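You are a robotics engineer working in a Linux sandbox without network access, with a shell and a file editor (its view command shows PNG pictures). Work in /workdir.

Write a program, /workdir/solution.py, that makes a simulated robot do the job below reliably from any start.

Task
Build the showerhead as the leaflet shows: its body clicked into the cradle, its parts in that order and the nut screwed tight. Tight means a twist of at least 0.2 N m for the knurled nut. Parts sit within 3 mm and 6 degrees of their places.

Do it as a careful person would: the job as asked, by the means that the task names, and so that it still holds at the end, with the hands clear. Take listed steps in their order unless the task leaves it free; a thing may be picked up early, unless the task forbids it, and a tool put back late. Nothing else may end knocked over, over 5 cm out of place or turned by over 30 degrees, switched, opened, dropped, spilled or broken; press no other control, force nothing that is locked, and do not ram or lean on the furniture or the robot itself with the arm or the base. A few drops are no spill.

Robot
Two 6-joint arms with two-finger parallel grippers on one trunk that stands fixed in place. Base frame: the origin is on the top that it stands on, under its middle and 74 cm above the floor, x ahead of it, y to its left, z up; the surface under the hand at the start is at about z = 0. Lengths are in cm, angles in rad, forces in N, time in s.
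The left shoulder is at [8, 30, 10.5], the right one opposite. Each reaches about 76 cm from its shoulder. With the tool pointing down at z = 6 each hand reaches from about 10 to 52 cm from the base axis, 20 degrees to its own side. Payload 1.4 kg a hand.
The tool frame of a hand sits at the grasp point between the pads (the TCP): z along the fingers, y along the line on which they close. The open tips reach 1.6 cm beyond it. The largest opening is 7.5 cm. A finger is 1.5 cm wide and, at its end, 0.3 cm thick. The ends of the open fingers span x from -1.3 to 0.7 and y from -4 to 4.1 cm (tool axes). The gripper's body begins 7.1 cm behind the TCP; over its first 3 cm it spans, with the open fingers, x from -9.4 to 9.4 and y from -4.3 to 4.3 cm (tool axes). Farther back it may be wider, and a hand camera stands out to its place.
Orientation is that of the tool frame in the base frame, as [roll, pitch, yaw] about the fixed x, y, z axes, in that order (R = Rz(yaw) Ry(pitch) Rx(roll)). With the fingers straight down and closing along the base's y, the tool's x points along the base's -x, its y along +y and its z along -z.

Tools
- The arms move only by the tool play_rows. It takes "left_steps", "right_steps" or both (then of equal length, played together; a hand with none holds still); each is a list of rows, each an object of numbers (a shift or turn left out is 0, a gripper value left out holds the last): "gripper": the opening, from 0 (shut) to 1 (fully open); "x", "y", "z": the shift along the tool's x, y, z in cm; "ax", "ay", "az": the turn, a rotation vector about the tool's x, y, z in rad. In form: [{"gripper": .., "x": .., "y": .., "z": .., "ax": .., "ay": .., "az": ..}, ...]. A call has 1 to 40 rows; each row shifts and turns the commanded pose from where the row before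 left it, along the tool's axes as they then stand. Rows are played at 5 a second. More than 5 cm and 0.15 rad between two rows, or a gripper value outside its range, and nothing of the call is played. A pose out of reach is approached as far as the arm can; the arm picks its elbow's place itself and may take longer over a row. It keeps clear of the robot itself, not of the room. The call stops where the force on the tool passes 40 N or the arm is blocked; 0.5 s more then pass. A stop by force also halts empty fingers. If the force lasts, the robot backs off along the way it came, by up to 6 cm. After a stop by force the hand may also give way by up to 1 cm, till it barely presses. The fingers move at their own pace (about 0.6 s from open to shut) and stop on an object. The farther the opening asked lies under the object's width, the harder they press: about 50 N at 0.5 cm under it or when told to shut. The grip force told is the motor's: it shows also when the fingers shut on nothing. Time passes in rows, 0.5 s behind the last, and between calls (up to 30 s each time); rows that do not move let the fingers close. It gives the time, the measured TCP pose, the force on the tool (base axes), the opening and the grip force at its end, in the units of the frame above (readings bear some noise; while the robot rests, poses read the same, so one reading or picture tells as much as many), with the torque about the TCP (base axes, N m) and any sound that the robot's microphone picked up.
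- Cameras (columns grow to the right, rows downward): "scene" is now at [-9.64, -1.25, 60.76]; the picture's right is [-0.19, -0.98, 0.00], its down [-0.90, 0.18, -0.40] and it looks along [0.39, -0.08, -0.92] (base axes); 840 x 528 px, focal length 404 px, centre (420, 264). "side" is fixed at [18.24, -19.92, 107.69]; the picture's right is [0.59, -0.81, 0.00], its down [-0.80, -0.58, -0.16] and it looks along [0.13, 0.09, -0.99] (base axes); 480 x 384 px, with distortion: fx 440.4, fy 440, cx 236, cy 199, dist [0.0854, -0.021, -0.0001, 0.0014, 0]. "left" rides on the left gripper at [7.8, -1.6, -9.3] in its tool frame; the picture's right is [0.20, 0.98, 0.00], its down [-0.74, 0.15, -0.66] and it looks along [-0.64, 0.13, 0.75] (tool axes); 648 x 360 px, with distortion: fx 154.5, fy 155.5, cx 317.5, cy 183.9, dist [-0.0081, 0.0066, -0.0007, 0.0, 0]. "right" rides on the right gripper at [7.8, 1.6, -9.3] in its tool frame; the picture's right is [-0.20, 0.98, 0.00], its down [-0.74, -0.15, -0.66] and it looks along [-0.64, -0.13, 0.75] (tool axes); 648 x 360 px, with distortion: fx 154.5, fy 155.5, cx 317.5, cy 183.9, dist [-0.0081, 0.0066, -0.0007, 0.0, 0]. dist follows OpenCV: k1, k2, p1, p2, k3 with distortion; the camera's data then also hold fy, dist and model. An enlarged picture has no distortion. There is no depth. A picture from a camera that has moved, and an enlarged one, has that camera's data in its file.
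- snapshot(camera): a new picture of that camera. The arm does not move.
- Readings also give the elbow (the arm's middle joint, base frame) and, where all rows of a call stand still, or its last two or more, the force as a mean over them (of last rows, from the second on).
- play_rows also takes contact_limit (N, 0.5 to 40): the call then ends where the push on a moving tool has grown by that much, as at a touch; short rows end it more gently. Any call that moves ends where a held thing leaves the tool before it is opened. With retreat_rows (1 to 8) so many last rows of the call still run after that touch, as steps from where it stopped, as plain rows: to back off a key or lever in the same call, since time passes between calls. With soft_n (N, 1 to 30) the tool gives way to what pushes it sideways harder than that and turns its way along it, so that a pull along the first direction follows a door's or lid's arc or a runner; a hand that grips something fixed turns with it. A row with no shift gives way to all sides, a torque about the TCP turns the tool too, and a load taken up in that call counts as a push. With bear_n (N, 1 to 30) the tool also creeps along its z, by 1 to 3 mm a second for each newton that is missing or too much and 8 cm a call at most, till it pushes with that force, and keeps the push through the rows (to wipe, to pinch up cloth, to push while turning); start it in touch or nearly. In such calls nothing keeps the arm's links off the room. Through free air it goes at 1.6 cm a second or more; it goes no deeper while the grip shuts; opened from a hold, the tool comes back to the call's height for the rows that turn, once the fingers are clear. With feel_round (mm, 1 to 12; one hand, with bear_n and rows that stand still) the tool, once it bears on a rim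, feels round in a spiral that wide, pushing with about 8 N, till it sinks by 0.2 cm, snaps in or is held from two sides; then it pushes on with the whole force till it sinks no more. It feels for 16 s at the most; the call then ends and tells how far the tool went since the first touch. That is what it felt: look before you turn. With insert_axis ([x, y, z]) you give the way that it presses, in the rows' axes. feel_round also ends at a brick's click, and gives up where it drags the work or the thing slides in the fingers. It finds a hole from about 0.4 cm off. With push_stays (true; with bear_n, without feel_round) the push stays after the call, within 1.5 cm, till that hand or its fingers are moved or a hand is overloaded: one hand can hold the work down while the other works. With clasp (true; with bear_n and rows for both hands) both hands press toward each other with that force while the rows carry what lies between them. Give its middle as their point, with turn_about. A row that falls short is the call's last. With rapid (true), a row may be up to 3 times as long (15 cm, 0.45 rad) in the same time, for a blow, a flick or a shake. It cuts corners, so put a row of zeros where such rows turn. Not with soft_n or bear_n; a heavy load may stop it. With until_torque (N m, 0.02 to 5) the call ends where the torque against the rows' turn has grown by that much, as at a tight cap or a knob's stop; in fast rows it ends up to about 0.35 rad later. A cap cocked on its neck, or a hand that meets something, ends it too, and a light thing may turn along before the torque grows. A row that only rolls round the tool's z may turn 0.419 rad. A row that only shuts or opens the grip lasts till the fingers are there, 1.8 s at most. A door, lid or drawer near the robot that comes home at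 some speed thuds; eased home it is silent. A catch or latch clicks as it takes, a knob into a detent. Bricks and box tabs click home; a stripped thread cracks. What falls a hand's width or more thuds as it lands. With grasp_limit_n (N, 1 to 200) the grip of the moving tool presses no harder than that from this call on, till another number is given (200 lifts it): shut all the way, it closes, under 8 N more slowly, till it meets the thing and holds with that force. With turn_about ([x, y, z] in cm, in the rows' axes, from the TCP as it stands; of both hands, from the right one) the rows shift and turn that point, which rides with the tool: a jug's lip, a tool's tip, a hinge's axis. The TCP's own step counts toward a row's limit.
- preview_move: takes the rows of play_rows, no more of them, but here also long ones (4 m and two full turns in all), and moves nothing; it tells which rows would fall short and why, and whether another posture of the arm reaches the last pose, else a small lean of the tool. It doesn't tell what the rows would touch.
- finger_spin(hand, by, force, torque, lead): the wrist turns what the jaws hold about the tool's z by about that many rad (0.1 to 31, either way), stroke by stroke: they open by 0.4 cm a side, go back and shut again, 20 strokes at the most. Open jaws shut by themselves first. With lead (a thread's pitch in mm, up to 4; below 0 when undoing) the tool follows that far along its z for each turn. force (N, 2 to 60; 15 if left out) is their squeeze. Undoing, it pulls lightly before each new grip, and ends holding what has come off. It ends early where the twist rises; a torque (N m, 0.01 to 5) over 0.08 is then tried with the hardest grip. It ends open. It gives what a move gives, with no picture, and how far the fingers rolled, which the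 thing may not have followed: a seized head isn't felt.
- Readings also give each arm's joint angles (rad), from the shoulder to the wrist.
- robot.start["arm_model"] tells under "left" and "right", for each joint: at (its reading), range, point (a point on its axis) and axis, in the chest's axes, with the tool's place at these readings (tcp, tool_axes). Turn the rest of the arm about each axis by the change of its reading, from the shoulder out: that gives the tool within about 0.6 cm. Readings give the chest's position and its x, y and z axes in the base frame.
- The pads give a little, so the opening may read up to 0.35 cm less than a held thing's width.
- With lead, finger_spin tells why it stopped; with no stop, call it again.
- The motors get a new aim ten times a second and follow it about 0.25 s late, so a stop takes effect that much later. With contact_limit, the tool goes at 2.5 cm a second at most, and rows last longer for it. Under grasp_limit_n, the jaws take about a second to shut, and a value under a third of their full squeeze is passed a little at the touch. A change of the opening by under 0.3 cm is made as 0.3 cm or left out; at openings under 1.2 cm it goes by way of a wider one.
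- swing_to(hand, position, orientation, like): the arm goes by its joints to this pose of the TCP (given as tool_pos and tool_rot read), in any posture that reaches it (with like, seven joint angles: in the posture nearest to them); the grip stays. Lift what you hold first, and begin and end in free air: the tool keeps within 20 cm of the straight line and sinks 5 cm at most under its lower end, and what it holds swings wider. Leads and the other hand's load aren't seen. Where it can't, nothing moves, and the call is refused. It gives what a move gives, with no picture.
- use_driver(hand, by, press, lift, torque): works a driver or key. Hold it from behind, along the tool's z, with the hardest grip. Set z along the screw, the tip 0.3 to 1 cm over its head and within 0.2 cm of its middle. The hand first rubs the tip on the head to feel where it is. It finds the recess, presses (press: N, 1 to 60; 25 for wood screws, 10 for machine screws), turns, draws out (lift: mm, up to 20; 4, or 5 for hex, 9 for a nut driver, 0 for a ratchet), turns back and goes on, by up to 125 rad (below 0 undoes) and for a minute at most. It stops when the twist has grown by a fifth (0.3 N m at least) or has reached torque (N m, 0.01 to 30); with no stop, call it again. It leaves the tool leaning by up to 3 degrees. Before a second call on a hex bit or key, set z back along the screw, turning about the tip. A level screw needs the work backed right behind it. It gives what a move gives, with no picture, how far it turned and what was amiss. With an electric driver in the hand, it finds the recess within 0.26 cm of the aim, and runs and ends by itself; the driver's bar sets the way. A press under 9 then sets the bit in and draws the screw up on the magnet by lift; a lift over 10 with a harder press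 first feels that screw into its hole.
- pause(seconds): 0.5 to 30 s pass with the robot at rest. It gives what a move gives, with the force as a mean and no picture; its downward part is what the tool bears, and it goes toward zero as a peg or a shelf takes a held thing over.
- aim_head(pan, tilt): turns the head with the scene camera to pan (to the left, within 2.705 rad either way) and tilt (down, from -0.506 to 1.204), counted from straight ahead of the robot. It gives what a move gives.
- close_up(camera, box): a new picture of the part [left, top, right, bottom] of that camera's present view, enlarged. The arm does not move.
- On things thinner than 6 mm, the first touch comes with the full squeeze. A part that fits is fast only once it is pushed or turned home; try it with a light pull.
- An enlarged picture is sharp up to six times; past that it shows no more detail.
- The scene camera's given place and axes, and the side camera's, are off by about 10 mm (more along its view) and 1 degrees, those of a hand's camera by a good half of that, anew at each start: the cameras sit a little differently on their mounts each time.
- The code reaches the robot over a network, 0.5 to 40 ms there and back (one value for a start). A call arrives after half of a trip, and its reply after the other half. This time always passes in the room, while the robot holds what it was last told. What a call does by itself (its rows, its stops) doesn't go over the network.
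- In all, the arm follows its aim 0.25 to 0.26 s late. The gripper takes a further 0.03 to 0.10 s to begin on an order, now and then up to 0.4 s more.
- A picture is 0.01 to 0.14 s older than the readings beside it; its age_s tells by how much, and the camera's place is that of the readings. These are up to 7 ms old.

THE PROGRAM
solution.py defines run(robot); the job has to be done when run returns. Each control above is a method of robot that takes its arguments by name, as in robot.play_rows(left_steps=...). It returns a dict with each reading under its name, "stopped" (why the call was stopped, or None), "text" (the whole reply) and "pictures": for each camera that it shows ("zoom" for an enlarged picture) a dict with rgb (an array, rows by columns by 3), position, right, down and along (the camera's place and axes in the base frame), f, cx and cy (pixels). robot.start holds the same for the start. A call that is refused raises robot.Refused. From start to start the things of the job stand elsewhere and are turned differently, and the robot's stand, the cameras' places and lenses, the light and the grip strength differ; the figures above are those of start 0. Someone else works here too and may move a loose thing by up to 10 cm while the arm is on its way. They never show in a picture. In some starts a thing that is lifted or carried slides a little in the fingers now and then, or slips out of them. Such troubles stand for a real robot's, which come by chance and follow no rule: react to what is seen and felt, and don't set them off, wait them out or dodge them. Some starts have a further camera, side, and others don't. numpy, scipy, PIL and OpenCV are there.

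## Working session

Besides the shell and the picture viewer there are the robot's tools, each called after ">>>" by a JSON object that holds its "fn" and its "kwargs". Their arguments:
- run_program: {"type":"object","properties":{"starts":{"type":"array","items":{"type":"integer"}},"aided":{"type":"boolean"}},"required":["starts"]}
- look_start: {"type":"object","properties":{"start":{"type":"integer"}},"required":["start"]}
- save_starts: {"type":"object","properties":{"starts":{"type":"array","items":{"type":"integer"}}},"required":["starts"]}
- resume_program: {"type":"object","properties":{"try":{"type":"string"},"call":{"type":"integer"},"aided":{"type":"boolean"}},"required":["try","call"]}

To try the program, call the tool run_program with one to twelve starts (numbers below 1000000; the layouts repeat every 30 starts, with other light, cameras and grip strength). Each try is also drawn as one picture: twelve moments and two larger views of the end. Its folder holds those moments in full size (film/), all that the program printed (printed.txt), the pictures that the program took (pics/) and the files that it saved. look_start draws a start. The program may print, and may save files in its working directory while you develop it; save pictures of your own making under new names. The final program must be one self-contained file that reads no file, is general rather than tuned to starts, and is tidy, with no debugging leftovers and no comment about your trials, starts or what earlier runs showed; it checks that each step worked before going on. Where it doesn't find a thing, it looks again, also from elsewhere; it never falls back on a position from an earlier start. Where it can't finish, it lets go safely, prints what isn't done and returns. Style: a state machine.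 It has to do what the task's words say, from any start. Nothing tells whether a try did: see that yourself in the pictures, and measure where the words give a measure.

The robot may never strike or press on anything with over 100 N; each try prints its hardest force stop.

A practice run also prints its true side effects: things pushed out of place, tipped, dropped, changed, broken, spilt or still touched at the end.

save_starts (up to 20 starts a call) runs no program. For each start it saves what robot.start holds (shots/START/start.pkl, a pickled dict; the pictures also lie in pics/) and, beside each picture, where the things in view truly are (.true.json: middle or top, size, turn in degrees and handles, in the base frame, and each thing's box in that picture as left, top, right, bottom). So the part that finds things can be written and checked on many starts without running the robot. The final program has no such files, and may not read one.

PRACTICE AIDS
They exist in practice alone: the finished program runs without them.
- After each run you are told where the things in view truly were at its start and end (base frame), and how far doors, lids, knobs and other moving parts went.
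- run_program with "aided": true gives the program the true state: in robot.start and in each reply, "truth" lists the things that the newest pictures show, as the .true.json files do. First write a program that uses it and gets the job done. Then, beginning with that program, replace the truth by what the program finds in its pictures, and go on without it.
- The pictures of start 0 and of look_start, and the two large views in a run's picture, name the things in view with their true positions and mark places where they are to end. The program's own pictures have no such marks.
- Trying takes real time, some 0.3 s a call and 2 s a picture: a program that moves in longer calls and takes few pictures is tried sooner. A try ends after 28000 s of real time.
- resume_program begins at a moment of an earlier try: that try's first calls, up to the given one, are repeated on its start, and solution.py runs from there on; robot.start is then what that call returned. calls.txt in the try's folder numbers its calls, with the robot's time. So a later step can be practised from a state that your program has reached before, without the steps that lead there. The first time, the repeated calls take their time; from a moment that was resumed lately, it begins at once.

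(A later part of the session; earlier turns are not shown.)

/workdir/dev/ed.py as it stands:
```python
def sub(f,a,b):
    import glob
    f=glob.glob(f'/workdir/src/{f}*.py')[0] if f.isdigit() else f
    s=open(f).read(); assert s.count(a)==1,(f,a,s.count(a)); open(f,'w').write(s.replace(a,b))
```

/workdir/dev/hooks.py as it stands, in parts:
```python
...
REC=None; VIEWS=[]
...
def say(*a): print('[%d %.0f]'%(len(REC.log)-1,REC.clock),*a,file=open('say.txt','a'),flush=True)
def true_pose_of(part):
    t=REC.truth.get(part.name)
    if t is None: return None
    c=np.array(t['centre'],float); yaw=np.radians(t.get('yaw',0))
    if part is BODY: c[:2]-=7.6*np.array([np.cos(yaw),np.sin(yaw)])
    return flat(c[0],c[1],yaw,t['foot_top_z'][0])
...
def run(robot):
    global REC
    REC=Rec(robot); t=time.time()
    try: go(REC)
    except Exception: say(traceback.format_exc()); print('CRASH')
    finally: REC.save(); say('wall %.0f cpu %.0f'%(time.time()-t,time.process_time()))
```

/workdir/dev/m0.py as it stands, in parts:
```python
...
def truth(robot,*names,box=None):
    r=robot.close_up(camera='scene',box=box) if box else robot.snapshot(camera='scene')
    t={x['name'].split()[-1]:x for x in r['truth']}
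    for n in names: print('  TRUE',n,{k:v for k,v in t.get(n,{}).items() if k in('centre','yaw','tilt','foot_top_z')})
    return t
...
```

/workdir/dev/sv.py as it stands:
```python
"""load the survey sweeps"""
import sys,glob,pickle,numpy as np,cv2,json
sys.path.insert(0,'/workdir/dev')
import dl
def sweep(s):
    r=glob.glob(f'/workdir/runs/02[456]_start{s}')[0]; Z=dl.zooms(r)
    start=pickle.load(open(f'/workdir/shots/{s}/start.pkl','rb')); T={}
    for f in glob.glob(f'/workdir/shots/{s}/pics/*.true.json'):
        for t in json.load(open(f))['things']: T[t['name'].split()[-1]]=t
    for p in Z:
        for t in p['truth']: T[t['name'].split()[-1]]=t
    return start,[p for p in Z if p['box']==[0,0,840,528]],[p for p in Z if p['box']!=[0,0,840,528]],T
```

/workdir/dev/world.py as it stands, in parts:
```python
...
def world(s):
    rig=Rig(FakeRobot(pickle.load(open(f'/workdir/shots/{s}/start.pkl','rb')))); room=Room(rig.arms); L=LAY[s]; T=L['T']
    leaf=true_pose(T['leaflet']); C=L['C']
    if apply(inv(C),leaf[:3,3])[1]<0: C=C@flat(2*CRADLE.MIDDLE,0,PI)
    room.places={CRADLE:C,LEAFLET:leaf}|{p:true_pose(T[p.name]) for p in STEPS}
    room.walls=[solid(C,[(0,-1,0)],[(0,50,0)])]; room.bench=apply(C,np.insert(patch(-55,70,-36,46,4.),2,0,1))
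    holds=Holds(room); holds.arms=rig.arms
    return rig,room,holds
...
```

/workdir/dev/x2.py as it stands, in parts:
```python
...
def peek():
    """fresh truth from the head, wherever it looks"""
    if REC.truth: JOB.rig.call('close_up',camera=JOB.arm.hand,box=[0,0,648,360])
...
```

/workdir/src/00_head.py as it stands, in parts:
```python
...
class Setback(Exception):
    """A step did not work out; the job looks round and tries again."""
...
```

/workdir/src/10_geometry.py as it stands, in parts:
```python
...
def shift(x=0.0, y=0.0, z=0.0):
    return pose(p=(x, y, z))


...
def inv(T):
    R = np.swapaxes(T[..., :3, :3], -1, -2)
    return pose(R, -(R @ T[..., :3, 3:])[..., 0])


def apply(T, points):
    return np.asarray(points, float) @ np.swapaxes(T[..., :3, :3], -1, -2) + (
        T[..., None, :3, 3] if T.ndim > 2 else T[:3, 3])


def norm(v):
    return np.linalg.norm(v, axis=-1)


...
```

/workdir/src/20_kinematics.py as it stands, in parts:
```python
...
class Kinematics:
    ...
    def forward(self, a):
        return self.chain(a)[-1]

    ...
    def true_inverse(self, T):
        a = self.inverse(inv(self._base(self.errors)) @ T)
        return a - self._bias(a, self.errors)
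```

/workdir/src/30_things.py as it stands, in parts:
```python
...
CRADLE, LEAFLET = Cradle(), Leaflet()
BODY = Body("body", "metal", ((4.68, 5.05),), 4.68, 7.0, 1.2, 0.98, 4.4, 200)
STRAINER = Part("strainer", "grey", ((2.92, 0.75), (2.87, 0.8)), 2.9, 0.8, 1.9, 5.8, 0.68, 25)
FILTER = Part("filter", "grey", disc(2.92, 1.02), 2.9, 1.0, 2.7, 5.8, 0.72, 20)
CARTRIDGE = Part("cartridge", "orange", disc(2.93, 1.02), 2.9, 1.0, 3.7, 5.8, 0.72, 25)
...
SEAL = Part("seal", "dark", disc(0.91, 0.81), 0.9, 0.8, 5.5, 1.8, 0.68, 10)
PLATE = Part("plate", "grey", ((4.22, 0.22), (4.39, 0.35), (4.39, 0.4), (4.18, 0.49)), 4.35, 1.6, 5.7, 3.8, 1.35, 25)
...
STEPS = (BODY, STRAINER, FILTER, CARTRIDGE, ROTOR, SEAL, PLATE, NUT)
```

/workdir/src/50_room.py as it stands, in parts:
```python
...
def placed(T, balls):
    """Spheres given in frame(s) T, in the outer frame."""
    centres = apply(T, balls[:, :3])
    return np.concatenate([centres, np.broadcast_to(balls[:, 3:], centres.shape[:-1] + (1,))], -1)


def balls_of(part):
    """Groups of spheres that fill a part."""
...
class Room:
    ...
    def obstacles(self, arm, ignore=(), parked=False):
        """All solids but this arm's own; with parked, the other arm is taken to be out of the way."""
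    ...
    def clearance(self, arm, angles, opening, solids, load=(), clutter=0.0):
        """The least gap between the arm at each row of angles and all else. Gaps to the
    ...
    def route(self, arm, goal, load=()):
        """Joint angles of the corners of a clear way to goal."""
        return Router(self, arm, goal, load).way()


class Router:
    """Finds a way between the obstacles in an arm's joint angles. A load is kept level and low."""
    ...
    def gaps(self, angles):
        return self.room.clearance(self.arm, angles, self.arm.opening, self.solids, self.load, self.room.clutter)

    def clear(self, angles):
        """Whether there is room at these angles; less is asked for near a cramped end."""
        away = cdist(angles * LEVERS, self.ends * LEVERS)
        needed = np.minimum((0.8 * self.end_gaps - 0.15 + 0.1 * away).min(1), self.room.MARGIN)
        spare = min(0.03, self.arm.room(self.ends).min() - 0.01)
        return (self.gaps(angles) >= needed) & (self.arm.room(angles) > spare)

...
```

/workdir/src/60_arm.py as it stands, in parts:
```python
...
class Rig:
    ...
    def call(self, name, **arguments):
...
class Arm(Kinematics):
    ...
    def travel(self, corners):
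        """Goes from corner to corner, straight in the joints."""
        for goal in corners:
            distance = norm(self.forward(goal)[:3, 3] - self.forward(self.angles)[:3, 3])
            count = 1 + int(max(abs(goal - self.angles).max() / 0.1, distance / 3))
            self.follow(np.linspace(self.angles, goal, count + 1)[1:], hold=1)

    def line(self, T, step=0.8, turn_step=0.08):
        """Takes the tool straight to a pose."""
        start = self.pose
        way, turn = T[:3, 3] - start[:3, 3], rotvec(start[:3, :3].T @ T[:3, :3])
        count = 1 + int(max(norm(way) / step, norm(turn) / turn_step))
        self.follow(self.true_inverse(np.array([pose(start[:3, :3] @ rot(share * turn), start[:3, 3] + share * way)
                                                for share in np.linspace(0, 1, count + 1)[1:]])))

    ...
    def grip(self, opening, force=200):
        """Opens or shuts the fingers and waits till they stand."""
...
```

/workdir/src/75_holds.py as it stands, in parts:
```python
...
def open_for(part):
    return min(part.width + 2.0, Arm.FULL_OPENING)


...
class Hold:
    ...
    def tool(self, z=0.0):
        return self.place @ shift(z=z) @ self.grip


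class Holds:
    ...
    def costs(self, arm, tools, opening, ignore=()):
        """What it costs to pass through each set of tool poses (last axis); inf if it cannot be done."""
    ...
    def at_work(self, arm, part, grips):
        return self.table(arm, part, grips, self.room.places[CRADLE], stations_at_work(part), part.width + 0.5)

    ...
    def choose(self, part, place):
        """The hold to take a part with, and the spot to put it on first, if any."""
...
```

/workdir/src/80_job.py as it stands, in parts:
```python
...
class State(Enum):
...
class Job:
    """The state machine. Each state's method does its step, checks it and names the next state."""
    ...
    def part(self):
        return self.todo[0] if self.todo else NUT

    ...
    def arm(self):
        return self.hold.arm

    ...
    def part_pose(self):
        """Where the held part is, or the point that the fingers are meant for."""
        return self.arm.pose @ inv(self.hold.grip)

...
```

```bash
cd /workdir; cat src/75_holds.py; cat dev/x2.py dev/hooks.py dev/mk.py dev/rs.py
```

```text
# -------------------------------------------------------- ways to take hold

TILTS = (0.0, 0.15, -0.15, 0.3, -0.3, 0.45, -0.45, 0.6, 0.75)  # about the line on which the fingers close
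TURNS = np.arange(32) * PI / 16
PAD = np.array([0.15, 0.0, 1.05])  # where the pads bear, in the tool frame
SPINDLE_TIP = BODY.seat + BODY.TIP
PRESS_OPENING, HOOK_OPENING = 1.3, 4.4
LINE_OF_SIGHT = np.linspace(0.2, 0.8, 8)[:, None] * (7.8, -1.6, -9.3)  # from the fingers to the hand camera


def grip_of(part, tilt, turn=0.0):
    """The tool's pose in the frame of a part that it holds."""
    height = part.pad + 0.55 * (np.cos(tilt) + abs(np.sin(tilt)) - 1)
    return pose(rz(turn) @ ry(-tilt) @ DOWN, height * UP) @ pose(p=-PAD)


def fingertips(tilt):
    """The tool's pose when the ends of its fingers press on the origin."""
    return pose(ry(-tilt) @ DOWN) @ shift(-0.2 - 0.45 * np.sign(tilt), 0, -1.6)


def open_for(part):
    return min(part.width + 2.0, Arm.FULL_OPENING)


def lift_of(part):
    """How far over its place on the bench a part is approached and left."""
    return 5.5 if part is BODY else 4.0


def stations_at_work(part):
    """Poses that a part passes on its way in, in the frame of its place over the cradle."""
    if part is BODY:
        return [shift(z=z) for z in (5.5, 3.0, BODY.seat)]
    if part is NUT:
        return [flat(0, 0, turn, z) for turn in (0, -1.2) for z in (SPINDLE_TIP + 1.8, SPINDLE_TIP - 0.3)]
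    return [shift(z=z) for z in (SPINDLE_TIP + 1.8, 7.0, max(part.seat + 0.15, 5.0))]


@dataclass
class Hold:
    """An arm, its grip on a part, and the part's frame at the place where it is taken or put."""
    cost: float
    arm: Arm
    grip: np.ndarray
    place: np.ndarray

    def tool(self, z=0.0):
        return self.place @ shift(z=z) @ self.grip


class Holds:
    """Weighs the arms, tilts and turns with which a part can be handled."""

    def __init__(self, room):
        self.room = room
        self.arms = []
        self.mishaps = []  # (arm, tool pose) where something went wrong

    def costs(self, arm, tools, opening, ignore=()):
        """What it costs to pass through each set of tool poses (last axis); inf if it cannot be done."""
        angles = arm.true_inverse(tools)
        spare = arm.room(angles).min(-1)
        gaps, possible = np.full(spare.shape, -1.0), spare > 0.07
        solids = self.room.obstacles(arm, ignore, parked=True)
        if possible.any():
            gaps[possible] = self.room.clearance(
                arm, angles[possible].reshape(-1, 6), opening, solids).reshape(-1, tools.shape[-3]).min(1)
        wrist = np.nan_to_num(angles[..., 0, 4:]) ** 2 @ (1.0, 0.15)
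        tilt = np.arccos(np.clip(-tools[..., 0, 2, 2], -1, 1))
        sight = distance_to(solids, apply(tools[..., 0, :, :], LINE_OF_SIGHT * (1, arm.side, 1))).min(-1)
        base = gap_to([Balls(arm.base_ball)], placed(tools[..., 0, :, :], HAND_CAMERA * (1, arm.side, 1, 1)))
        costs = (0.15 / np.clip(spare, 0.07, 0.5) + 0.6 / np.clip(gaps + 0.2, 0.2, 2) + wrist + 3 * tilt ** 2
                 + 1.5 * ramp(sight, 1.5, 0.5) + 2 * ramp(base, 4.0, 0.5))
        for T in (T for other, T in self.mishaps if other is arm):
            costs += 0.2 + 1.5 * ((norm(tools[..., :3, 3] - T[:3, 3]) < 1.5)
                                  & (abs(tools[..., :3, :3] - T[:3, :3]).max((-1, -2)) < 0.35)).any(-1)
        return np.where(gaps > 0.08, costs, np.inf)

    def table(self, arm, part, grips, place, stations, opening):
        """For each grip its cost at a place, and the part's frame there; round parts may have any turn."""
        frames = place @ pose(rz(np.zeros(1) if part is BODY else TURNS))
        tools = frames[:, None] @ np.array(stations) @ np.array(grips)[:, None, None]
        costs = self.costs(arm, tools, opening, [part])
        return costs.min(1), frames[costs.argmin(1)]

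    def on_bench(self, arm, part, grips, place):
        return self.table(arm, part, grips, place, [shift(z=z) for z in (0, 1.5, lift_of(part))], open_for(part))

    def at_work(self, arm, part, grips):
        return self.table(arm, part, grips, self.room.places[CRADLE], stations_at_work(part), part.width + 0.5)

    def grips(self, part):
        """All grips on a part and what speaks against each: a handle droops least along the
        line on which the fingers close, and is hidden under the hand."""
        if part is BODY:
            grips = np.array([grip_of(part, tilt, turn) for tilt in TILTS for turn in TURNS])
            return grips, grips[:, 0, 0] ** 2 * np.where(grips[:, 0, 0] > 0, 0.6, 1.5)
        return np.array([grip_of(part, tilt) for tilt in TILTS]), 0.0

    def direct(self, part, place):
        """The best hold that serves both at the part's place and at the cradle."""
        (grips, drawbacks), holds = self.grips(part), []
        for arm in self.arms:
            costs, frames = self.on_bench(arm, part, grips, place)
            costs = costs + drawbacks + self.at_work(arm, part, grips)[0]
            holds.append(Hold(costs.min(), arm, grips[costs.argmin()], frames[costs.argmin()]))
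        return min(holds, key=lambda hold: hold.cost)

    def free_spots(self, part):
        """Poses on the bench round the cradle where a part can be put down for a moment."""
        cradle = self.room.places[CRADLE]
        solids = self.room.obstacles(None, [part], parked=True) + [Balls(MAST_FOOT)]
        spots = np.array([flat(*apply(cradle, (x, y, 0))[:2], heading(cradle) + turn)
                          for x, y in patch(-22, 35, -19, 19, 4.75)
                          for turn in (TURNS[::4] if part is BODY else [0])])
        balls = placed(spots, np.concatenate(balls_of(part)))
        return spots[(gap_to(solids, balls) > 3.0) & self.room.on_bench(balls[..., :3]).all(1)]

    def via(self, part, place, takers):
        """The best first hold and spot from which the part can then go in directly.
        takers are (arm, grips, their costs, the part's frames) where it is now."""
        best = Hold(np.inf, None, None, None), None
        spots = self.free_spots(part)
        detours = (norm(spots[:, :3, 3] - place[:3, 3]) + norm(spots[:, :3, 3] - self.room.places[CRADLE][:3, 3])) / 40
        tried = 0
        for index in detours.argsort():
            options = [(costs + self.on_bench(arm, part, grips, spots[index])[0], arm, grips, frames)
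                       for arm, grips, costs, frames in takers if len(grips)]
            for costs, arm, grips, frames in options:
                if costs.min() + detours[index] < best[0].cost:
                    tried += 1
                    cost = costs.min() + detours[index] + self.direct(part, spots[index]).cost
                    if cost < best[0].cost:
                        best = Hold(cost, arm, grips[costs.argmin()], frames[costs.argmin()]), spots[index]
            if tried > 25 and best[1] is not None:
                break
        return best

    def choose(self, part, place):
        """The hold to take a part with, and the spot to put it on first, if any."""
        direct = self.direct(part, place)
        if direct.cost < 9:
            return direct, None
        (grips, drawbacks), takers = self.grips(part), []
        for arm in self.arms:
            costs, frames = self.on_bench(arm, part, grips, place)
            good = np.isfinite(costs)
            takers.append((arm, grips[good], (costs + drawbacks)[good], frames[good]))
        hold, spot = self.via(part, place, takers)
        return (hold, spot) if hold.cost - 6 < direct.cost else (direct, None)

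    def hook(self, place):
        """The best way to hook one finger into the body's cup, and the shift that draws it nearer."""
        best = Hold(np.inf, None, None, None), None
        fixed = solids_of(CRADLE, self.room.places[CRADLE]) + solids_of(LEAFLET, self.room.places[LEAFLET])
        for arm, tilt, side, veer, length in itertools.product(
                self.arms, (0.6, 0.75, 0.87, 1.0), (-1, 1), np.linspace(-0.6, 0.6, 5), (17, 23)):
            frame = flat(*place[:2, 3], np.arctan2(*(place[:3, 3] - arm.origin)[1::-1]))
            grip = (pose(ry(-tilt) @ rz(side * PI / 2) @ DOWN, (-3.0, 0, BODY.RIM - 0.85))
                    @ shift(-0.2, side * HOOK_OPENING / 2, -1.6))
            pull = frame[:3, :3] @ rz(veer) @ (-length, 0, 0)
            frames = pose(p=np.array([3 * UP, 0 * UP, pull / 2, pull])) @ frame
            gap = gap_to(fixed, placed(frames, balls_of(BODY)[0])).min()
            cost = (self.costs(arm, (frames @ grip)[None], HOOK_OPENING, STEPS)[0] + abs(veer) + 3 * ramp(gap, 4, 0)
                    + 2 * ramp(norm((frames[-1, :3, 3] - arm.origin)[:2]), 56, 64))
            if cost < best[0].cost:
                best = Hold(cost, arm, grip, frame), pull
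        return best

    def presser(self, part, present):
        """The best way to put the fingertips on a part on the spindle; rather with the present arm."""
        grips, top, holds = np.array([fingertips(tilt) for tilt in TILTS]), part.seat + part.height, []
        for arm in self.arms:
            costs, frames = self.table(arm, part, grips, self.room.places[CRADLE],
                                       [shift(z=z) for z in (SPINDLE_TIP + 1.8, 6.5, top)], PRESS_OPENING)
            costs += 2 * (arm is not present)
            holds.append(Hold(costs.min(), arm, grips[costs.argmin()], frames[costs.argmin()]))
        return min(holds, key=lambda hold: hold.cost)

    def screwer(self):
        """The best hold for the nut, framed at the start of a stroke, and the stroke's length."""
        frames, best = self.room.places[CRADLE] @ pose(rz(TURNS)), (Hold(np.inf, None, None, None), 0)
        stations = np.array([shift(z=z) for z in (NUT.seat, SPINDLE_TIP + 1.0)])
        for arm, tilt in itertools.product(self.arms, TILTS):
            grip = grip_of(NUT, tilt)
            costs = self.costs(arm, frames[:, None] @ stations @ grip, open_for(NUT), [NUT])
            for steps in range(3, 16):
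                worst = np.max([np.roll(costs, back) for back in range(steps + 1)], 0) + 40 / steps + 8 * abs(tilt)
                if worst.min() < best[0].cost:
                    best = Hold(worst.min(), arm, grip, frames[worst.argmin()]), TURNS[steps]
        return best


JOB=None
def peek():
    """fresh truth from the head, wherever it looks"""
    if REC.truth: JOB.rig.call('close_up',camera=JOB.arm.hand,box=[0,0,648,360])
for _n in State:
    if _n is not State.DONE:
        def _w(n):
            old=getattr(Job,n)
            def new(self):
                say('==',n[3:].upper(),self.part.name)
                try: return old(self)
                except Setback as e: say('!! SETBACK',e); raise
                except Exception: say('!! ERROR',traceback.format_exc()); raise
            setattr(Job,n,new)
        _w('on_'+_n.name.lower())
_fit=View.fit
def _f(self,thing,guess,spread,reach,frame=None):
    r=_fit(self,thing,guess,spread,reach,frame); VIEWS[-1].setdefault('fits',[]).append((thing.name,guess,r.pose,r.share,spread,reach,frame)); return r
View.fit=_f
def _grip(r,self):
    P=self.part_pose(); g=apply(inv(self.arm.pose),P[:3,3])
    say('  grip',np.array([f[3] for f in VIEWS[-1]['fits']]),'w',self.arm.opening,'in tool',g,'lean %.1f'%np.degrees(lean(P)),versus(self.part,P))
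spy(Job,'regard_grip',_grip)
spy(Job,'true_up',lambda r,self:say('  trueup %.2f'%VIEWS[-1]['fits'][-1][3],apply(inv(self.cradle)@self.hold.place,[0,0,8])-[0,0,8]))
spy(Job,'take_up',lambda r,self,h,d:say('  hold',h.arm.hand,'cost %.1f'%h.cost,'tilt %.2f'%np.arctan2(-h.grip[2,0],-h.grip[2,2]),h.arm.true_inverse(h.tool(5))))
def _settle(r,self,T,tol=.06,tries=9):
    e=self.offset(T)[0]
    if norm(e[:3])>tol or norm(e[3:])>.02: say('  settle left',e[:3],'%.3f'%norm(e[3:]))
spy(Arm,'settle',_settle)
spy(Arm,'bear',lambda r,self,T,F:say('  bear',F,'h %.2f'%JOB.height(),'xy',apply(inv(JOB.hold.place),JOB.part_pose()[:3,3])[:2],'F',self.reply[self.hand+'_force'],[l for l in self.reply['text'].split('\n') if l.startswith('heard')] or ''))
def _line(r,self,T,step=.8,turn_step=.08,**k):
    if turn_step==.12 and (self.twist>.2 or abs(JOB.turned%3)<.2): say('  turn %.1f'%JOB.turned,'twist',self.twist,'lag %.0f'%((self.aim-self.angles)[5]*1e3),'w',self.opening,'h %.2f'%JOB.height())
spy(Arm,'line',_line)
spy(Room,'route',lambda r,self,arm,*a,**k:len(r)>1 and say('  route',arm.hand,[tuple(arm.forward(x)[:3,3].round().astype(int).tolist()) for x in r]))
def _learn(r,self,view,fit,cradle):
    if len(self.sightings)==9: say('  calib',self.name,np.array([norm(s.misfit(self.pose_at(*s.state,self.arm.errors),cradle)) for s in self.sightings]).round(1),((self.arm.errors-self.arm.PRIOR)/self.arm.SPREAD).round(1))
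spy(HandCamera,'learn',_learn)
_next=Job.next_part
def _np(self):
    peek(); say('  DONE',self.part.name,versus(self.part,self.cradle@shift(z=self.part.seat)))
    st={k:v for k,v in dict(places={k.name:v for k,v in self.room.places.items()},walls=[(w.normals,w.offsets) for w in self.room.walls],bench=self.room.bench,cells=self.survey.cells,seat=self.survey.head.seat,errors=[a.errors for a in self.rig.arms],mounts=[self.cameras[a].mount for a in self.rig.arms],gains=[self.cameras[a].gains for a in self.rig.arms]+[self.survey.head.gains]).items()}
    pickle.dump(st,open('state_%s.pkl'%self.part.name,'wb')); return _next(self)
Job.next_part=_np
spy(Survey,'reach',lambda r,self,arm,a:r or say('  !! no reach',arm.hand,a))
spy(Survey,'calibrate',lambda r,self,c:say('  calibrated',c.name,r,len(c.sightings)))
spy(Survey,'peer',lambda r,self,c,p,n:say('  !! peered',c.name,p.name,p in self.room.places))
spy(Job,'spindle_shows_through',lambda r,self,v:say('  through',r))
_rs=Job.regard_small
def _rs2(self,view,pads):
    P=self.part_pose()
    try: _rs(self,view,pads)
    finally: say('  probe',(VIEWS[-1]['fits'][-1][2]-P)[:3,3]@pads[:3,:3],self.first_look)
Job.regard_small=_rs2
def go(robot):
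    global JOB
    JOB=Job(robot); JOB.run()


# ------------------------------------------------------------- dev hooks
import pickle, time, traceback
np.set_printoptions(precision=2,suppress=True,linewidth=200)
class Rec:
    def __init__(s,robot): s.r=robot; s.log=[('start',{},{k:v for k,v in robot.start.items() if k!='pictures'})]; s.start=robot.start; s.Refused=robot.Refused; s.truth={}; s.npic=0; s.clock=0
    def __getattr__(s,n):
        def f(**k):
            r=getattr(s.r,n)(**k)
            e={a:b for a,b in r.items() if a!='pictures'}; s.clock=r.get('clock',s.clock)
            for t in r.get('truth') or []: s.truth[t['name'].split()[-1]]=t
            s.log.append((n,k,e)); return r
        return f
    def save(s): pickle.dump(s.log,open('log.pkl','wb')); pickle.dump(VIEWS,open('views.pkl','wb'))
REC=None; VIEWS=[]
def lean(T): return np.arccos(np.clip(T[2,2],-1,1))
def say(*a): print('[%d %.0f]'%(len(REC.log)-1,REC.clock),*a,file=open('say.txt','a'),flush=True)
def true_pose_of(part):
    t=REC.truth.get(part.name)
    if t is None: return None
    c=np.array(t['centre'],float); yaw=np.radians(t.get('yaw',0))
    if part is BODY: c[:2]-=7.6*np.array([np.cos(yaw),np.sin(yaw)])
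    return flat(c[0],c[1],yaw,t['foot_top_z'][0])
def versus(part,T):
    P=true_pose_of(part)
    if P is None: return '%s'%T[:3,3]
    return '%s err %s'%(T[:3,3],T[:3,3]-P[:3,3])+(' yaw %.1f'%np.degrees(wrap(heading(T)-heading(P))) if part is BODY else '')+(' tilt %s'%REC.truth[part.name].get('tilt') if REC.truth[part.name].get('tilt') else '')
def spy(cls,name,after):
    old=getattr(cls,name)
    def new(*a,**k):
        r=old(*a,**k); after(r,*a,**k); return r
    setattr(cls,name,new)
def _look(v,cam,*a,**k):
    VIEWS.append(dict(call=len(REC.log)-1,cam=cam.name,camera=v.camera,gains=cam.gains,open=np.packbits(v.open>.5),shape=v.open.shape,truth=REC.log[-1][2].get('truth'))); v.call=len(REC.log)-1
spy(Camera,'look',_look)
def _examine(r,self,camera,part,guess): say('  examine',camera.name,part.name,'%.2f'%r[0],versus(part,r[1]))
spy(Survey,'examine',_examine)
spy(Survey,'aim_handle',lambda r,self,camera,T,span:say('  handle',camera.name,'%.2f'%r[0],versus(BODY,r[1])))
_mc=View.marks
def mesh_contrast(view,T):
    r=_mc(view,T); P=[norm(T[:2,3]-true_pose_of(p)[:2,3]) if true_pose_of(p) is not None else 99 for p in (STRAINER,FILTER)]
    say('  mesh %.4f'%r,'is',('strainer','filter')[int(np.argmin(P))] if min(P)<2 else '-','scale %.0f'%view.scale(T[:3,3])); return r
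View.marks=mesh_contrast
spy(Camera,'sight_cradle',lambda r,cam,guess,doubt:say('  sight',cam.name,'%.2f'%r[1].share,(lambda d:(d[:3],np.degrees(d[3:])))(unnudge(inv(guess)@r[1].pose))))
spy(Survey,'stand_aside',lambda r,self,arm,p:say('  aside',arm.hand,arm.angles))
spy(Head,'calibrate',lambda r,self,c:say('head seat',self.seat[:3],np.degrees(self.seat[3:]),'cradle',r[:2,3],'%.1f'%np.degrees(heading(r))))
def run(robot):
    global REC
    REC=Rec(robot); t=time.time()
    try: go(REC)
    except Exception: say(traceback.format_exc()); print('CRASH')
    finally: REC.save(); say('wall %.0f cpu %.0f'%(time.time()-t,time.process_time()))
"""mk.py [experiment.py]: src + hooks + experiment -> solution.py; without arguments the clean program"""
import sys,glob
src=''.join(open(f).read() for f in sorted(glob.glob('/workdir/src/*.py'))).rstrip()+'\n'
if len(sys.argv)>1: src+=open('/workdir/dev/hooks.py').read()+''.join(open(f).read() for f in sys.argv[1:])
compile(src,'solution.py','exec'); open('/workdir/solution.py','w').write(src); print(len(src.split('\n')),'lines')
"""rs.py run start part: writes tmp/state.py with restore(robot) -> Job, as it was after that part"""
import sys,pickle,base64,re,zlib
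run=f'/workdir/runs/{int(sys.argv[1]):03d}_start{sys.argv[2]}'; part=sys.argv[3]
st=pickle.load(open(f'{run}/state_{part}.pkl','rb')); start=pickle.load(open(f'/workdir/shots/{int(sys.argv[2])%30}/start.pkl','rb'))
start={k:v for k,v in start.items() if k!='truth'}|{k:v for k,v in pickle.load(open(run+'/log.pkl','rb'))[0][2].items() if k!='truth'}
import json,glob
for n,p in start['pictures'].items():
    p['rgb']=p['rgb'].shape
    f=glob.glob(f'{run}/pics/000_{n}.json')
    if f: p.update({k:v for k,v in json.load(open(f[0])).items() if k in p and k!='rgb'})
call=[l for l in open(run+'/say.txt') if f'DONE {part}' in l][0].split()[0][1:]
open('/workdir/tmp/state.py','w').write(f'''
def restore(robot):
    global JOB
    import base64,zlib
    st,start=pickle.loads(zlib.decompress(base64.b64decode({base64.b64encode(zlib.compress(pickle.dumps((st,start))))!r})))
    for p in start['pictures'].values(): p['rgb']=np.zeros(p['rgb'],np.uint8)
    now=robot.pause(seconds=.5); robot.start=start|{{k:v for k,v in now.items() if k!='pictures'}}; robot.log[0]=('start',{{}},{{k:v for k,v in robot.start.items() if k!='pictures'}})
    J=JOB=Job(robot); TH={{t.name:t for t in STEPS+(CRADLE,LEAFLET)}}
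    J.room.places={{TH[k]:v for k,v in st['places'].items()}}; J.room.walls=[Solid(*w) for w in st['walls']]; J.room.bench=st['bench']; J.survey.cells=st['cells']
    J.survey.head.seat=st['seat']; J.survey.head.gains=st['gains'][2]
    for i,a in enumerate(J.rig.arms):
        a.sync(); a.errors=st['errors'][i]; c=J.cameras[a]=HandCamera(J.rig,a); c.mount=st['mounts'][i]; c.gains=st['gains'][i]
    J.holds.arms=[a for a in J.rig.arms if abs(a.errors-a.PRIOR).max()>0]; J.todo=list(STEPS[STEPS.index(TH[{part!r}])+1:]); J.room.clutter=J.LOW_CLUTTER
    arm=min(J.rig.arms,key=lambda a:norm(a.pose[:3,3]-J.cradle[:3,3])); J.hold=Hold(0,arm,np.eye(4),arm.pose)
    return J
def drive(J,state,until=(State.DONE,)):
    while state not in until:
        J.visits[J.part,state]+=1
        if J.visits[J.part,state]>J.ROUNDS: state=State.FINISH
        try: state=getattr(J,'on_'+state.name.lower())()
        except Setback as e: state=State.RECOVER
    return state
''')
print('try',run[9:],'call',call)
```

```bash
cd /workdir; cat dev/ed.py; python - <<'E'
import sys; sys.path.insert(0,'dev')
from ed import sub
sub('80','''        if part is self.survey.fallen and np.isinf(self.holds.costs(arm, hold.tool()[None, None], open_for(part), [part])):
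            return State.CHOOSE
''','''        if part is self.survey.fallen and not self.holds.possible(hold, part):
            return State.CHOOSE
''')
sub('75','''    def table(self, arm''','''    def possible(self, hold, part):
        return np.isfinite(self.costs(hold.arm, hold.tool()[None, None], open_for(part), [part])[0])

    def table(self, arm''')
sub('80','''        if part is BODY and norm(off_seat[:3]) < 0.8 and norm(off_seat[3:]) < 0.05:
            return State.CLICK
''','''        if part is BODY and norm(off_seat[:3]) < 0.8 and norm(off_seat[3:]) < 0.05:
            hold.place = hold.place @ shift(z=-BODY.seat)
            return State.CLICK
''')
sub('80','''        self.hold.place = shift(z=-self.hold.place[2, 3]) @ self.hold.place
''','')
E
sed -i 's/; J.room.clutter=J.LOW_CLUTTER//; s/        try: state=getattr(J,/        try: J.mind_clutter(); state=getattr(J,/' dev/rs.py; awk 'length>120{print FILENAME": "FNR}' src/*.py; cat dev/t7.py dev/t9.py dev/world.py | head -120
```

```text
def sub(f,a,b):
    import glob
    f=glob.glob(f'/workdir/src/{f}*.py')[0] if f.isdigit() else f
    s=open(f).read(); assert s.count(a)==1,(f,a,s.count(a)); open(f,'w').write(s.replace(a,b))
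from world import *
import time
for s in map(int,sys.argv[1:]) if len(sys.argv)>1 else range(30):
    rig,room,H=world(s); t=time.time(); out=f'{s:2d} '
    for p in STEPS:
        h,spot=H.choose(p,room.places[p])
        out+=f'{p.name[:3]} '+(f'{h.arm.hand[0]}{tilt_of(h.grip)*100:.0f}/{h.cost:.0f}' if np.isfinite(h.cost) else 'XXX')+('*' if spot is not None else '')+' '
        room.places.pop(p)
        if p is BODY: room.places[BODY]=room.places[CRADLE]@shift(z=1.2)
        elif p is STRAINER: q=H.presser(p,h.arm); out+=f'(p{tilt_of(q.grip)*100:.0f}/{q.cost:.0f}) '
    h,span=H.screwer(); print(out,'screw',h.arm.hand[0],'%.2f'%tilt_of(h.grip),'%.1f'%span,'%.0fs'%(time.time()-t),flush=True)
"""approach and carry routes for each part"""
from world import *
import time
for s in map(int,sys.argv[1:]):
    rig,room,H=world(s); out=f'{s:2d} '; t0=time.time()
    for a in rig.arms: a.angles=np.array([a.side*1.4,.3,-.5,-.2,0,0]) if a.hand=='right' or room.clearance(a,np.array([[1.4,.3,-.5,-.2,0,0]]),7.5,room.obstacles(a))[0]>2 else a.angles
    park=[a.angles for a in rig.arms]
    for p in STEPS:
        room.clutter=7 if p is BODY else 1.7
        H.arms=rig.arms[1:]; solo=H.choose(p,room.places[p])[0].cost; H.arms=rig.arms
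        h,spot=H.choose(p,room.places[p]); out+=p.name[:3]+('!' if not np.isfinite(solo) else '')
        if np.isfinite(h.cost):
            arm=h.arm; out+=' '+arm.hand[0]
            for a,q in zip(rig.arms,park):
                if a is not arm: a.angles=q
            arm.opening=open_for(p); g=arm.true_inverse(h.tool(lift_of(p)))
            try: r=room.route(arm,g)
            except Setback: out+='XA'
            arm.angles=g; arm.opening=p.width; room.places.pop(p); room.clutter=1.7
            if spot is None: g=arm.true_inverse(shift(z=5.5 if p is BODY else 10)@H.at_work(arm,p,[h.grip])[1][0]@h.grip)
            else: out+='*'; g=arm.true_inverse(shift(z=lift_of(p))@H.on_bench(arm,p,[h.grip],spot)[1][0]@h.grip)
            try:
                r=room.route(arm,g,[placed(inv(h.grip),b) for b in balls_of(p)]); z=arm.forward(np.array(r))[:,2,3].max()
                if z>15: out+='z%.0f'%z
            except Setback: out+='XC'
            arm.angles=g
        else: room.places.pop(p); out+=' --'
        out+=' '
        if p is BODY: room.places[BODY]=room.places[CRADLE]@shift(z=1.2)
    print(out,'%.0fs'%(time.time()-t0),flush=True)
"""offline world of a layout, from the truth and the sweeps"""
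from lib import *
LAY=pickle.load(open('/workdir/tmp/lay.pkl','rb'))
class FakeRobot:
    def __init__(s,start): s.start=start
def world(s):
    rig=Rig(FakeRobot(pickle.load(open(f'/workdir/shots/{s}/start.pkl','rb')))); room=Room(rig.arms); L=LAY[s]; T=L['T']
    leaf=true_pose(T['leaflet']); C=L['C']
    if apply(inv(C),leaf[:3,3])[1]<0: C=C@flat(2*CRADLE.MIDDLE,0,PI)
    room.places={CRADLE:C,LEAFLET:leaf}|{p:true_pose(T[p.name]) for p in STEPS}
    room.walls=[solid(C,[(0,-1,0)],[(0,50,0)])]; room.bench=apply(C,np.insert(patch(-55,70,-36,46,4.),2,0,1))
    holds=Holds(room); holds.arms=rig.arms
    return rig,room,holds
def tilt_of(g): return np.arctan2(-g[2,0],-g[2,2])
```

```bash
cd /workdir/dev; cat lib.py | head -30; (timeout 550 python t7.py > ../tmp/t7.txt 2>&1 &) ; timeout 550 python t9.py $(seq 0 29) > ../tmp/t9.txt 2>&1; cat ../tmp/t7.txt; cat ../tmp/t9.txt
```

```text
import glob,sys
sys.path.insert(0,'/workdir/dev')
from sv import *
for f in sorted(glob.glob('/workdir/src/*.py')): exec(compile(open(f).read(),f,'exec'))
np.set_printoptions(precision=2,suppress=True,linewidth=200)
def overlay(v,items,scale=1):
    im=np.clip(v.rgb*(.5+.5*v.open[...,None]),0,255).astype(np.uint8)[:,:,::-1].copy()
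    if scale!=1: im=cv2.resize(im,None,fx=scale,fy=scale)
    for th,T in items:
        for P,*_ in th.outline(apply(inv(T),v.camera[:3,3])):
            for a in v.project(apply(T,P)):
                if abs(a).max()<5000: cv2.circle(im,tuple(int(round(x)) for x in ((a+.5)*scale-.5)*8),9,(255,0,255),-1,cv2.LINE_AA,3)
    return im
def sheet(ims,out,cols,w):
    H=max(int(i.shape[0]*w/i.shape[1]) for i in ims); S=np.zeros((H*((len(ims)+cols-1)//cols),w*cols,3),np.uint8)
    for k,i in enumerate(ims):
        i=cv2.resize(i,(w,int(i.shape[0]*w/i.shape[1])),interpolation=cv2.INTER_AREA); S[k//cols*H:k//cols*H+i.shape[0],k%cols*w:k%cols*w+w]=i
    cv2.imwrite(out,S)
import json,os
def rundir(r,s=None): return glob.glob(f'/workdir/runs/{int(r):03d}_start{"*" if s is None else s}')[0]
_V={}
def views_of(run):
    if run not in _V:
        _V[run]={v['call']:v for v in pickle.load(open(run+'/views.pkl','rb'))}
        calls=[i for i,e in enumerate(pickle.load(open(run+'/log.pkl','rb'))) if e[0]=='close_up']
        files=sorted(glob.glob(run+'/pics/*_zoom.png'),key=lambda f:int(os.path.basename(f).split('_')[0]))
        for c,f in zip(calls[::-1],files[::-1]):
            if c in _V[run]: _V[run][c]['file']=f[:-4]
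    return _V[run]
def load_view(run,call):
 0 bod r30/2 str l15/2 (p15/2) fil r15/2 car r30/2 rot r-0/3 sea r15/2 pla l15/2 nut l15/2  screw r -0.00 2.9 2s
 1 bod r30/2 str r45/3 (p30/2) fil l30/2 car l15/2 rot l15/2 sea l15/3 pla l15/2 nut l30/2  screw l -0.00 2.9 1s
 2 bod r-0/2 str r30/2 (p15/2) fil r30/2 car r30/2 rot l30/3 sea r30/2 pla r15/2 nut r15/2  screw r -0.00 2.9 1s
 3 bod r15/2 str l15/3 (p30/2) fil r15/2 car r15/2 rot r30/2 sea r15/2 pla r15/2 nut l-15/9*  screw r -0.00 2.9 4s
 4 bod r30/3 str r15/2 (p15/2) fil r15/2 car r15/2 rot r15/2 sea r15/2 pla r15/2 nut r30/2  screw r -0.00 2.9 1s
 5 bod r-0/2 str r15/2 (p15/2) fil r45/3 car r60/5 rot l30/3 sea r15/2 pla r15/2 nut r15/2  screw r -0.00 2.9 2s
 6 bod r15/3 str l15/2 (p30/2) fil l15/2 car l15/2 rot l15/2 sea l15/2 pla l30/2 nut r15/2  screw l -0.00 2.9 2s
 7 bod r-0/2 str r30/2 (p30/2) fil r15/2 car l30/2 rot r15/2 sea l15/2 pla r15/2 nut r30/2  screw r -0.00 2.9 1s
 8 bod r-15/4 str r30/2 (p15/2) fil r15/2 car r15/2 rot r15/2 sea r15/2 pla r15/2 nut r45/3  screw r -0.00 2.9 1s
 9 bod r15/2 str r15/2 (p15/2) fil r15/2 car r15/2 rot l30/2 sea r15/2 pla r30/2 nut r15/2  screw r -0.00 2.9 2s
10 bod r30/2 str l15/2 (p15/2) fil l15/2 car l15/2 rot l15/2 sea l15/2 pla l30/2 nut l15/2  screw l -0.00 2.9 1s
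11 bod l-30/4 str l15/2 (p15/2) fil l15/2 car l15/2 rot l15/2 sea l15/2 pla l30/2 nut l15/2  screw l -0.00 2.9 1s
12 bod r15/2 str l15/2 (p30/2) fil r15/2 car l15/2 rot r15/2 sea l15/2 pla l30/2 nut r15/2  screw r -0.00 2.9 2s
13 bod XXX str r30/2 (p30/2) fil r30/2 car r30/2 rot r30/2 sea r30/2 pla r30/2 nut r60/4  screw r 0.15 2.6 2s
14 bod r15/2 str r15/2 (p15/2) fil r15/2 car r30/2 rot r-0/4 sea r30/2 pla r15/2 nut r15/2  screw r -0.00 2.9 1s
15 bod r30/2 str l15/2 (p15/2) fil l15/2 car l15/2 rot l15/2 sea l30/2 pla l15/2 nut l15/2  screw l -0.00 2.9 1s
16 bod r-30/4 str r30/2 (p15/2) fil r-0/4 car r15/2 rot r15/2 sea r30/2 pla r30/2 nut r15/2  screw r -0.00 2.9 1s
17 bod l45/3 str l15/2 (p15/2) fil l15/2 car l15/2 rot l15/2 sea l15/2 pla l15/1 nut l15/2  screw l -0.00 2.9 2s
18 bod r-0/3 str l15/2 (p30/2) fil r15/2 car l15/2 rot l30/2 sea l15/2 pla r15/2 nut r30/2  screw r 0.15 2.9 2s
19 bod r15/2 str l15/2 (p30/2) fil r15/2 car r30/2 rot l15/2 sea r15/2 pla r15/2 nut l30/2  screw r 0.15 2.9 2s
20 bod r15/2 str r30/2 (p30/2) fil r15/2 car l15/2 rot l15/2 sea r15/2 pla r45/2 nut r15/2  screw r 0.15 2.9 2s
21 bod l15/2 str l15/2 (p30/2) fil l45/3 car l60/4 rot l15/2 sea l15/2 pla l15/2 nut l30/3  screw l 0.15 2.9 1s
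22 bod r-15/4 str l15/2 (p15/2) fil l15/2 car l15/2 rot l15/2 sea l15/2 pla l30/2 nut l30/2  screw l -0.00 2.9 2s
23 bod r15/2 str l30/2 (p30/2) fil r15/2 car l15/2 rot l15/2 sea r30/2 pla r30/2 nut l30/2  screw r -0.00 2.9 1s
24 bod r60/5 str r30/2 (p15/2) fil r15/2 car r15/2 rot r15/2 sea r15/2 pla r30/2 nut r30/2  screw r -0.00 2.9 1s
25 bod r15/2 str l15/2 (p30/2) fil l-15/4 car l15/2 rot r15/2 sea r15/2 pla r30/2 nut r15/3  screw r -0.00 2.9 1s
26 bod XXX str r15/2 (p30/2) fil r30/2 car r30/2 rot r30/2 sea r45/3 pla l45/3 nut r30/2  screw r 0.15 2.7 1s
27 bod r15/2 str r30/2 (p15/2) fil r15/2 car r15/2 rot l30/2 sea r15/2 pla r15/2 nut r15/2  screw r -0.00 2.9 2s
28 bod r30/2 str r15/2 (p30/2) fil r15/2 car l15/2 rot r15/2 sea l15/2 pla l30/2 nut r15/2  screw r -0.00 2.9 1s
29 bod r-0/2 str l30/2 (p30/2) fil r15/2 car r15/2 rot r30/2 sea l30/2 pla r15/2 nut r-0/2  screw r -0.00 2.9 2s
 0 bod r str l fil r car r rot r sea r pla l nut l  22s
 1 bod r str r fil! l car l rot! l sea l pla l nut l  14s
 2 bod r str r fil r car r rot l sea r pla r nut r  6s
 3 bod r str l fil r car r rot r sea r pla r nut! l*  12s
 4 bod r str r fil r car r rot r sea r pla r nut r  4s
 5 bod r str r fil r car rXC rot l sea r pla r nut r  9s
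 6 bod r str l fil! l car l rot l sea l pla lz20 nut r  4s
 7 bod r str r fil r car! l rot r sea! l pla r nut r  5s
 8 bod r str r fil r car r rot r sea r pla r nut r  7s
 9 bod r str r fil r car r rot l sea r pla r nut r  5s
10 bod r str l fil! l car l rot! l sea! l pla l nut l  5s
11 bod l str! l fil l car! l rot! l sea l pla l nut! l  10s
12 bod r str! l fil r car l rot r sea l pla l nut r  5s
13 bod! -- str r fil r car r rot r sea r pla rz16 nut r  5s
14 bod r str r fil r car r rot r sea r pla r nut r  5s
15 bod r str l fil! l car l rot l sea l pla lz17 nut l  6s
16 bod rz17 str r fil r car r rot r sea r pla r nut r  9s
17 bod! l str! l fil! l car! l rot! l sea! l pla! l nut! l  11s
18 bod r str! l fil r car l rot l sea l pla r nut r  6s
19 bod r str! l fil r car r rot l sea r pla r nut l  5s
20 bod r str r fil r car l rot l sea r pla r nut r  4s
21 bod l str! l fil! l car! l rot! l sea! l pla l nut! l  6s
22 bod r str l fil l car l rot! l sea! l pla l nut l  5s
23 bod r str! l fil r car l rot l sea r pla r nut l  3s
24 bod r str r fil r car r rot r sea r pla rz19 nut r  5s
25 bod r str! l fil l car l rot r sea r pla r nut r  8s
26 bod! -- str r fil r car r rot r sea r pla lXA nut r  11s
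27 bod r str r fil r car r rot l sea r pla r nut r  5s
28 bod r str r fil r car l rot r sea l pla! l nut r  5s
29 bod r str l fil r car r rot r sea l pla r nut r  7s
```

```bash
cd /workdir/dev; cat > t10.py <<'E'
from world import *
import time
s=5
rig,room,H=world(s)
for a in rig.arms: a.angles=np.array([a.side*1.4,.3,-.5,-.2,0,0]) if a.hand=='right' or room.clearance(a,np.array([[1.4,.3,-.5,-.2,0,0]]),7.5,room.obstacles(a))[0]>2 else a.angles
for p in (BODY,STRAINER,FILTER): room.places.pop(p)
room.places[BODY]=room.places[CRADLE]@shift(z=1.2); room.clutter=1.7
p=CARTRIDGE
h,spot=H.choose(p,room.places[p]); arm=h.arm
print(room.places[p][:3,3],room.places[CRADLE][:3,3],room.places[LEAFLET][:3,3],[a.angles for a in rig.arms])
g=arm.true_inverse(h.tool(4)); arm.angles=g; arm.opening=p.width; room.places.pop(p)
g2=arm.true_inverse(shift(z=10)@H.at_work(arm,p,[h.grip])[1][0]@h.grip)
print(g,g2,arm.room(np.array([g,g2])))
R=Router(room,arm,g2,[placed(inv(h.grip),b) for b in balls_of(p)])
print(R.end_gaps)
st=np.linspace(g,g2,20); print(R.gaps(st),R.clear(st),arm.room(st),arm.forward(st)[:,:3,3])
E
python t10.py
```

```text
[13.3 21.2  0. ] [ 30.87 -12.21   0.  ] [ 67.3 -24.7   0. ] [array([ 1.4,  0.3, -0.5, -0.2,  0. ,  0. ]), array([-1.4,  0.3, -0.5, -0.2,  0. ,  0. ])]
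[ 1.32  0.82 -0.6  -0.52  0.53  1.02] [ 0.63 -0.27  0.58 -0.92 -0.03 -0.04] [0.48 0.88]
[-0.8  1.8]
[-0.8   1.51  3.04  3.44  3.82  4.16  4.48  4.77  5.02  5.23  5.42  5.56  5.65  4.69  4.57  3.97  2.62  2.39  2.11  1.8 ] [False  True  True  True  True  True  True  True  True  True  True  True  True  True  True  True  True  True  True  True] [0.48 0.51 0.53 0.55 0.57 0.59 0.61 0.63 0.65 0.67 0.69 0.71 0.73 0.76 0.78 0.8  0.82 0.84 0.86 0.88] [[ 13.59  20.97   5.93]
 [ 15.55  19.74   6.81]
 [ 17.39  18.38   7.64]
 [ 19.13  16.91   8.42]
 [ 20.75  15.35   9.15]
 [ 22.25  13.69   9.82]
 [ 23.62  11.97  10.43]
 [ 24.86  10.17  10.97]
 [ 25.98   8.33  11.45]
 [ 26.97   6.45  11.86]
 [ 27.83   4.53  12.19]
 [ 28.57   2.6   12.46]
 [ 29.18   0.66  12.65]
 [ 29.68  -1.27  12.77]
 [ 30.08  -3.2   12.82]
 [ 30.36  -5.1   12.79]
 [ 30.55  -6.98  12.69]
 [ 30.64  -8.83  12.51]
 [ 30.65 -10.64  12.26]
 [ 30.58 -12.4   11.95]]
```

```bash
cd /workdir; python - <<'E'
import sys; sys.path.insert(0,'dev')
from ed import sub
sub('50','''        needed = np.minimum((0.8 * self.end_gaps - 0.15 + 0.1 * away).min(1), self.room.MARGIN)
''','''        needed = np.minimum((self.end_gaps - 0.2 * abs(self.end_gaps) - 0.15 + 0.1 * away).min(1), self.room.MARGIN)
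''')
E
awk 'length>120{print FILENAME": "FNR}' src/*.py; cd dev; python t9.py 5 26; cat > t10.py <<'E'
from world import *
import time
s=26
rig,room,H=world(s)
for a in rig.arms: a.angles=np.array([a.side*1.4,.3,-.5,-.2,0,0]) if a.hand=='right' or room.clearance(a,np.array([[1.4,.3,-.5,-.2,0,0]]),7.5,room.obstacles(a))[0]>2 else a.angles
for p in STEPS[:6]: room.places.pop(p)
room.places[BODY]=room.places[CRADLE]@shift(z=1.2); room.clutter=1.7
p=PLATE
h,spot=H.choose(p,room.places[p]); arm=h.arm
print(room.places[p][:3,3],room.places[CRADLE][:3,3],room.places[LEAFLET][:3,3],[a.angles for a in rig.arms])
g2=arm.true_inverse(h.tool(4));  arm.opening=open_for(p); g=arm.angles
print(g,g2,arm.room(np.array([g,g2])))
R=Router(room,arm,g2,[])
print(R.end_gaps)
st=np.linspace(g,g2,20); print(R.gaps(st),R.clear(st),arm.room(st))
E
python t10.py
```

```text
 5 bod r str r fil r car r rot l sea r pla r nut r  3s
26 bod! -- str r fil r car r rot r sea r pla l nut r  4s
[52.4  6.   0. ] [41.37 -7.77  0.  ] [55.9 24.6  0. ] [array([-0.01, -0.37,  0.37, -0.51, -0.01,  0.02]), array([-1.4,  0.3, -0.5, -0.2,  0. ,  0. ])]
[-0.01 -0.37  0.37 -0.51 -0.01  0.02] [-0.48  0.76 -0.54 -0.68 -0.01 -0.02] [0.48 0.64]
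[-1.05  2.61]
[-1.05 -0.84 -2.27 -3.44 -3.92 -4.08 -3.56 -2.75 -1.92 -1.08 -0.21  0.66  1.55  2.44  3.33  3.87  4.35  4.04  3.34  2.61] [ True  True False False False False False False False False False False False  True  True  True  True  True  True  True] [0.48 0.49 0.49 0.5  0.51 0.52 0.53 0.54 0.55 0.56 0.56 0.57 0.58 0.59 0.6  0.61 0.62 0.62 0.63 0.64]
```

```bash
cd /workdir; cat > dev/x4.py <<'E'
RNG=None; DROPS=Counter()
def plan(part):
    n=DROPS[part.name]
    if part is BODY: return ('route','over','low')[int(RNG.integers(3))] if n<3 else None
    if n==0:
        DROPS[part.name]+=RNG.random()<0.6
        if DROPS[part.name]==0: return ('route','over')[int(RNG.integers(2))]
    return None
def drop(J,kind):
    DROPS[J.part.name]+=1
    P=J.part_pose(); J.arm.grip(J.part.width+1.2); J.rig.call('pause',seconds=.5); J.arm.grip(J.part.width-.3 if J.part is SEAL else 0,J.part.squeeze); peek()
    T=true_pose_of(J.part); t=REC.truth.get(J.part.name,{})
    say('  DROP',J.part.name,kind,'from',apply(inv(J.cradle),P[:3,3]),'to',None if T is None else apply(inv(J.cradle),T[:3,3]),'tilt',t.get('tilt'),'w',J.arm.opening)
    raise Setback('the held thing left the tool')
_lu=Job.line_up
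def line_up(self,above,height):
    kind=plan(self.part)
    if kind=='route':
        costs,frames=self.holds.at_work(self.arm,self.part,[self.hold.grip])
        if np.isfinite(costs[0]):
            self.hold.place=frames[0]
            load=[placed(inv(self.hold.grip),b) for b in balls_of(self.part)]
            way=self.room.route(self.arm,self.arm.true_inverse(self.hold.tool(above)),load)
            last=([self.arm.angles]+way)[-2]
            self.arm.travel(way[:-1]+[last+RNG.uniform(.3,.97)*(way[-1]-last)])
            drop(self,kind)
    r=_lu(self,above,height)
    if r and kind=='low': self.arm.line(self.hold.tool(4.3),.25)
    if r and kind: drop(self,kind)
    return r
Job.line_up=line_up
def go(robot):
    global JOB,RNG
    RNG=np.random.default_rng(int(robot.start['pictures']['scene']['rgb'].sum()))
    JOB=Job(robot); JOB.run()
E
python dev/mk.py dev/x2.py dev/x4.py; cat dev/sy.sh
```

```text
2233 lines
#!/bin/bash
# sy.sh run start [grep -v pattern]
f=$(ls -d /workdir/runs/$(printf %03d $1)_start$2)/say.txt
grep -v -E "${3:-^\$}" $f | cut -c1-${W:-170}
```

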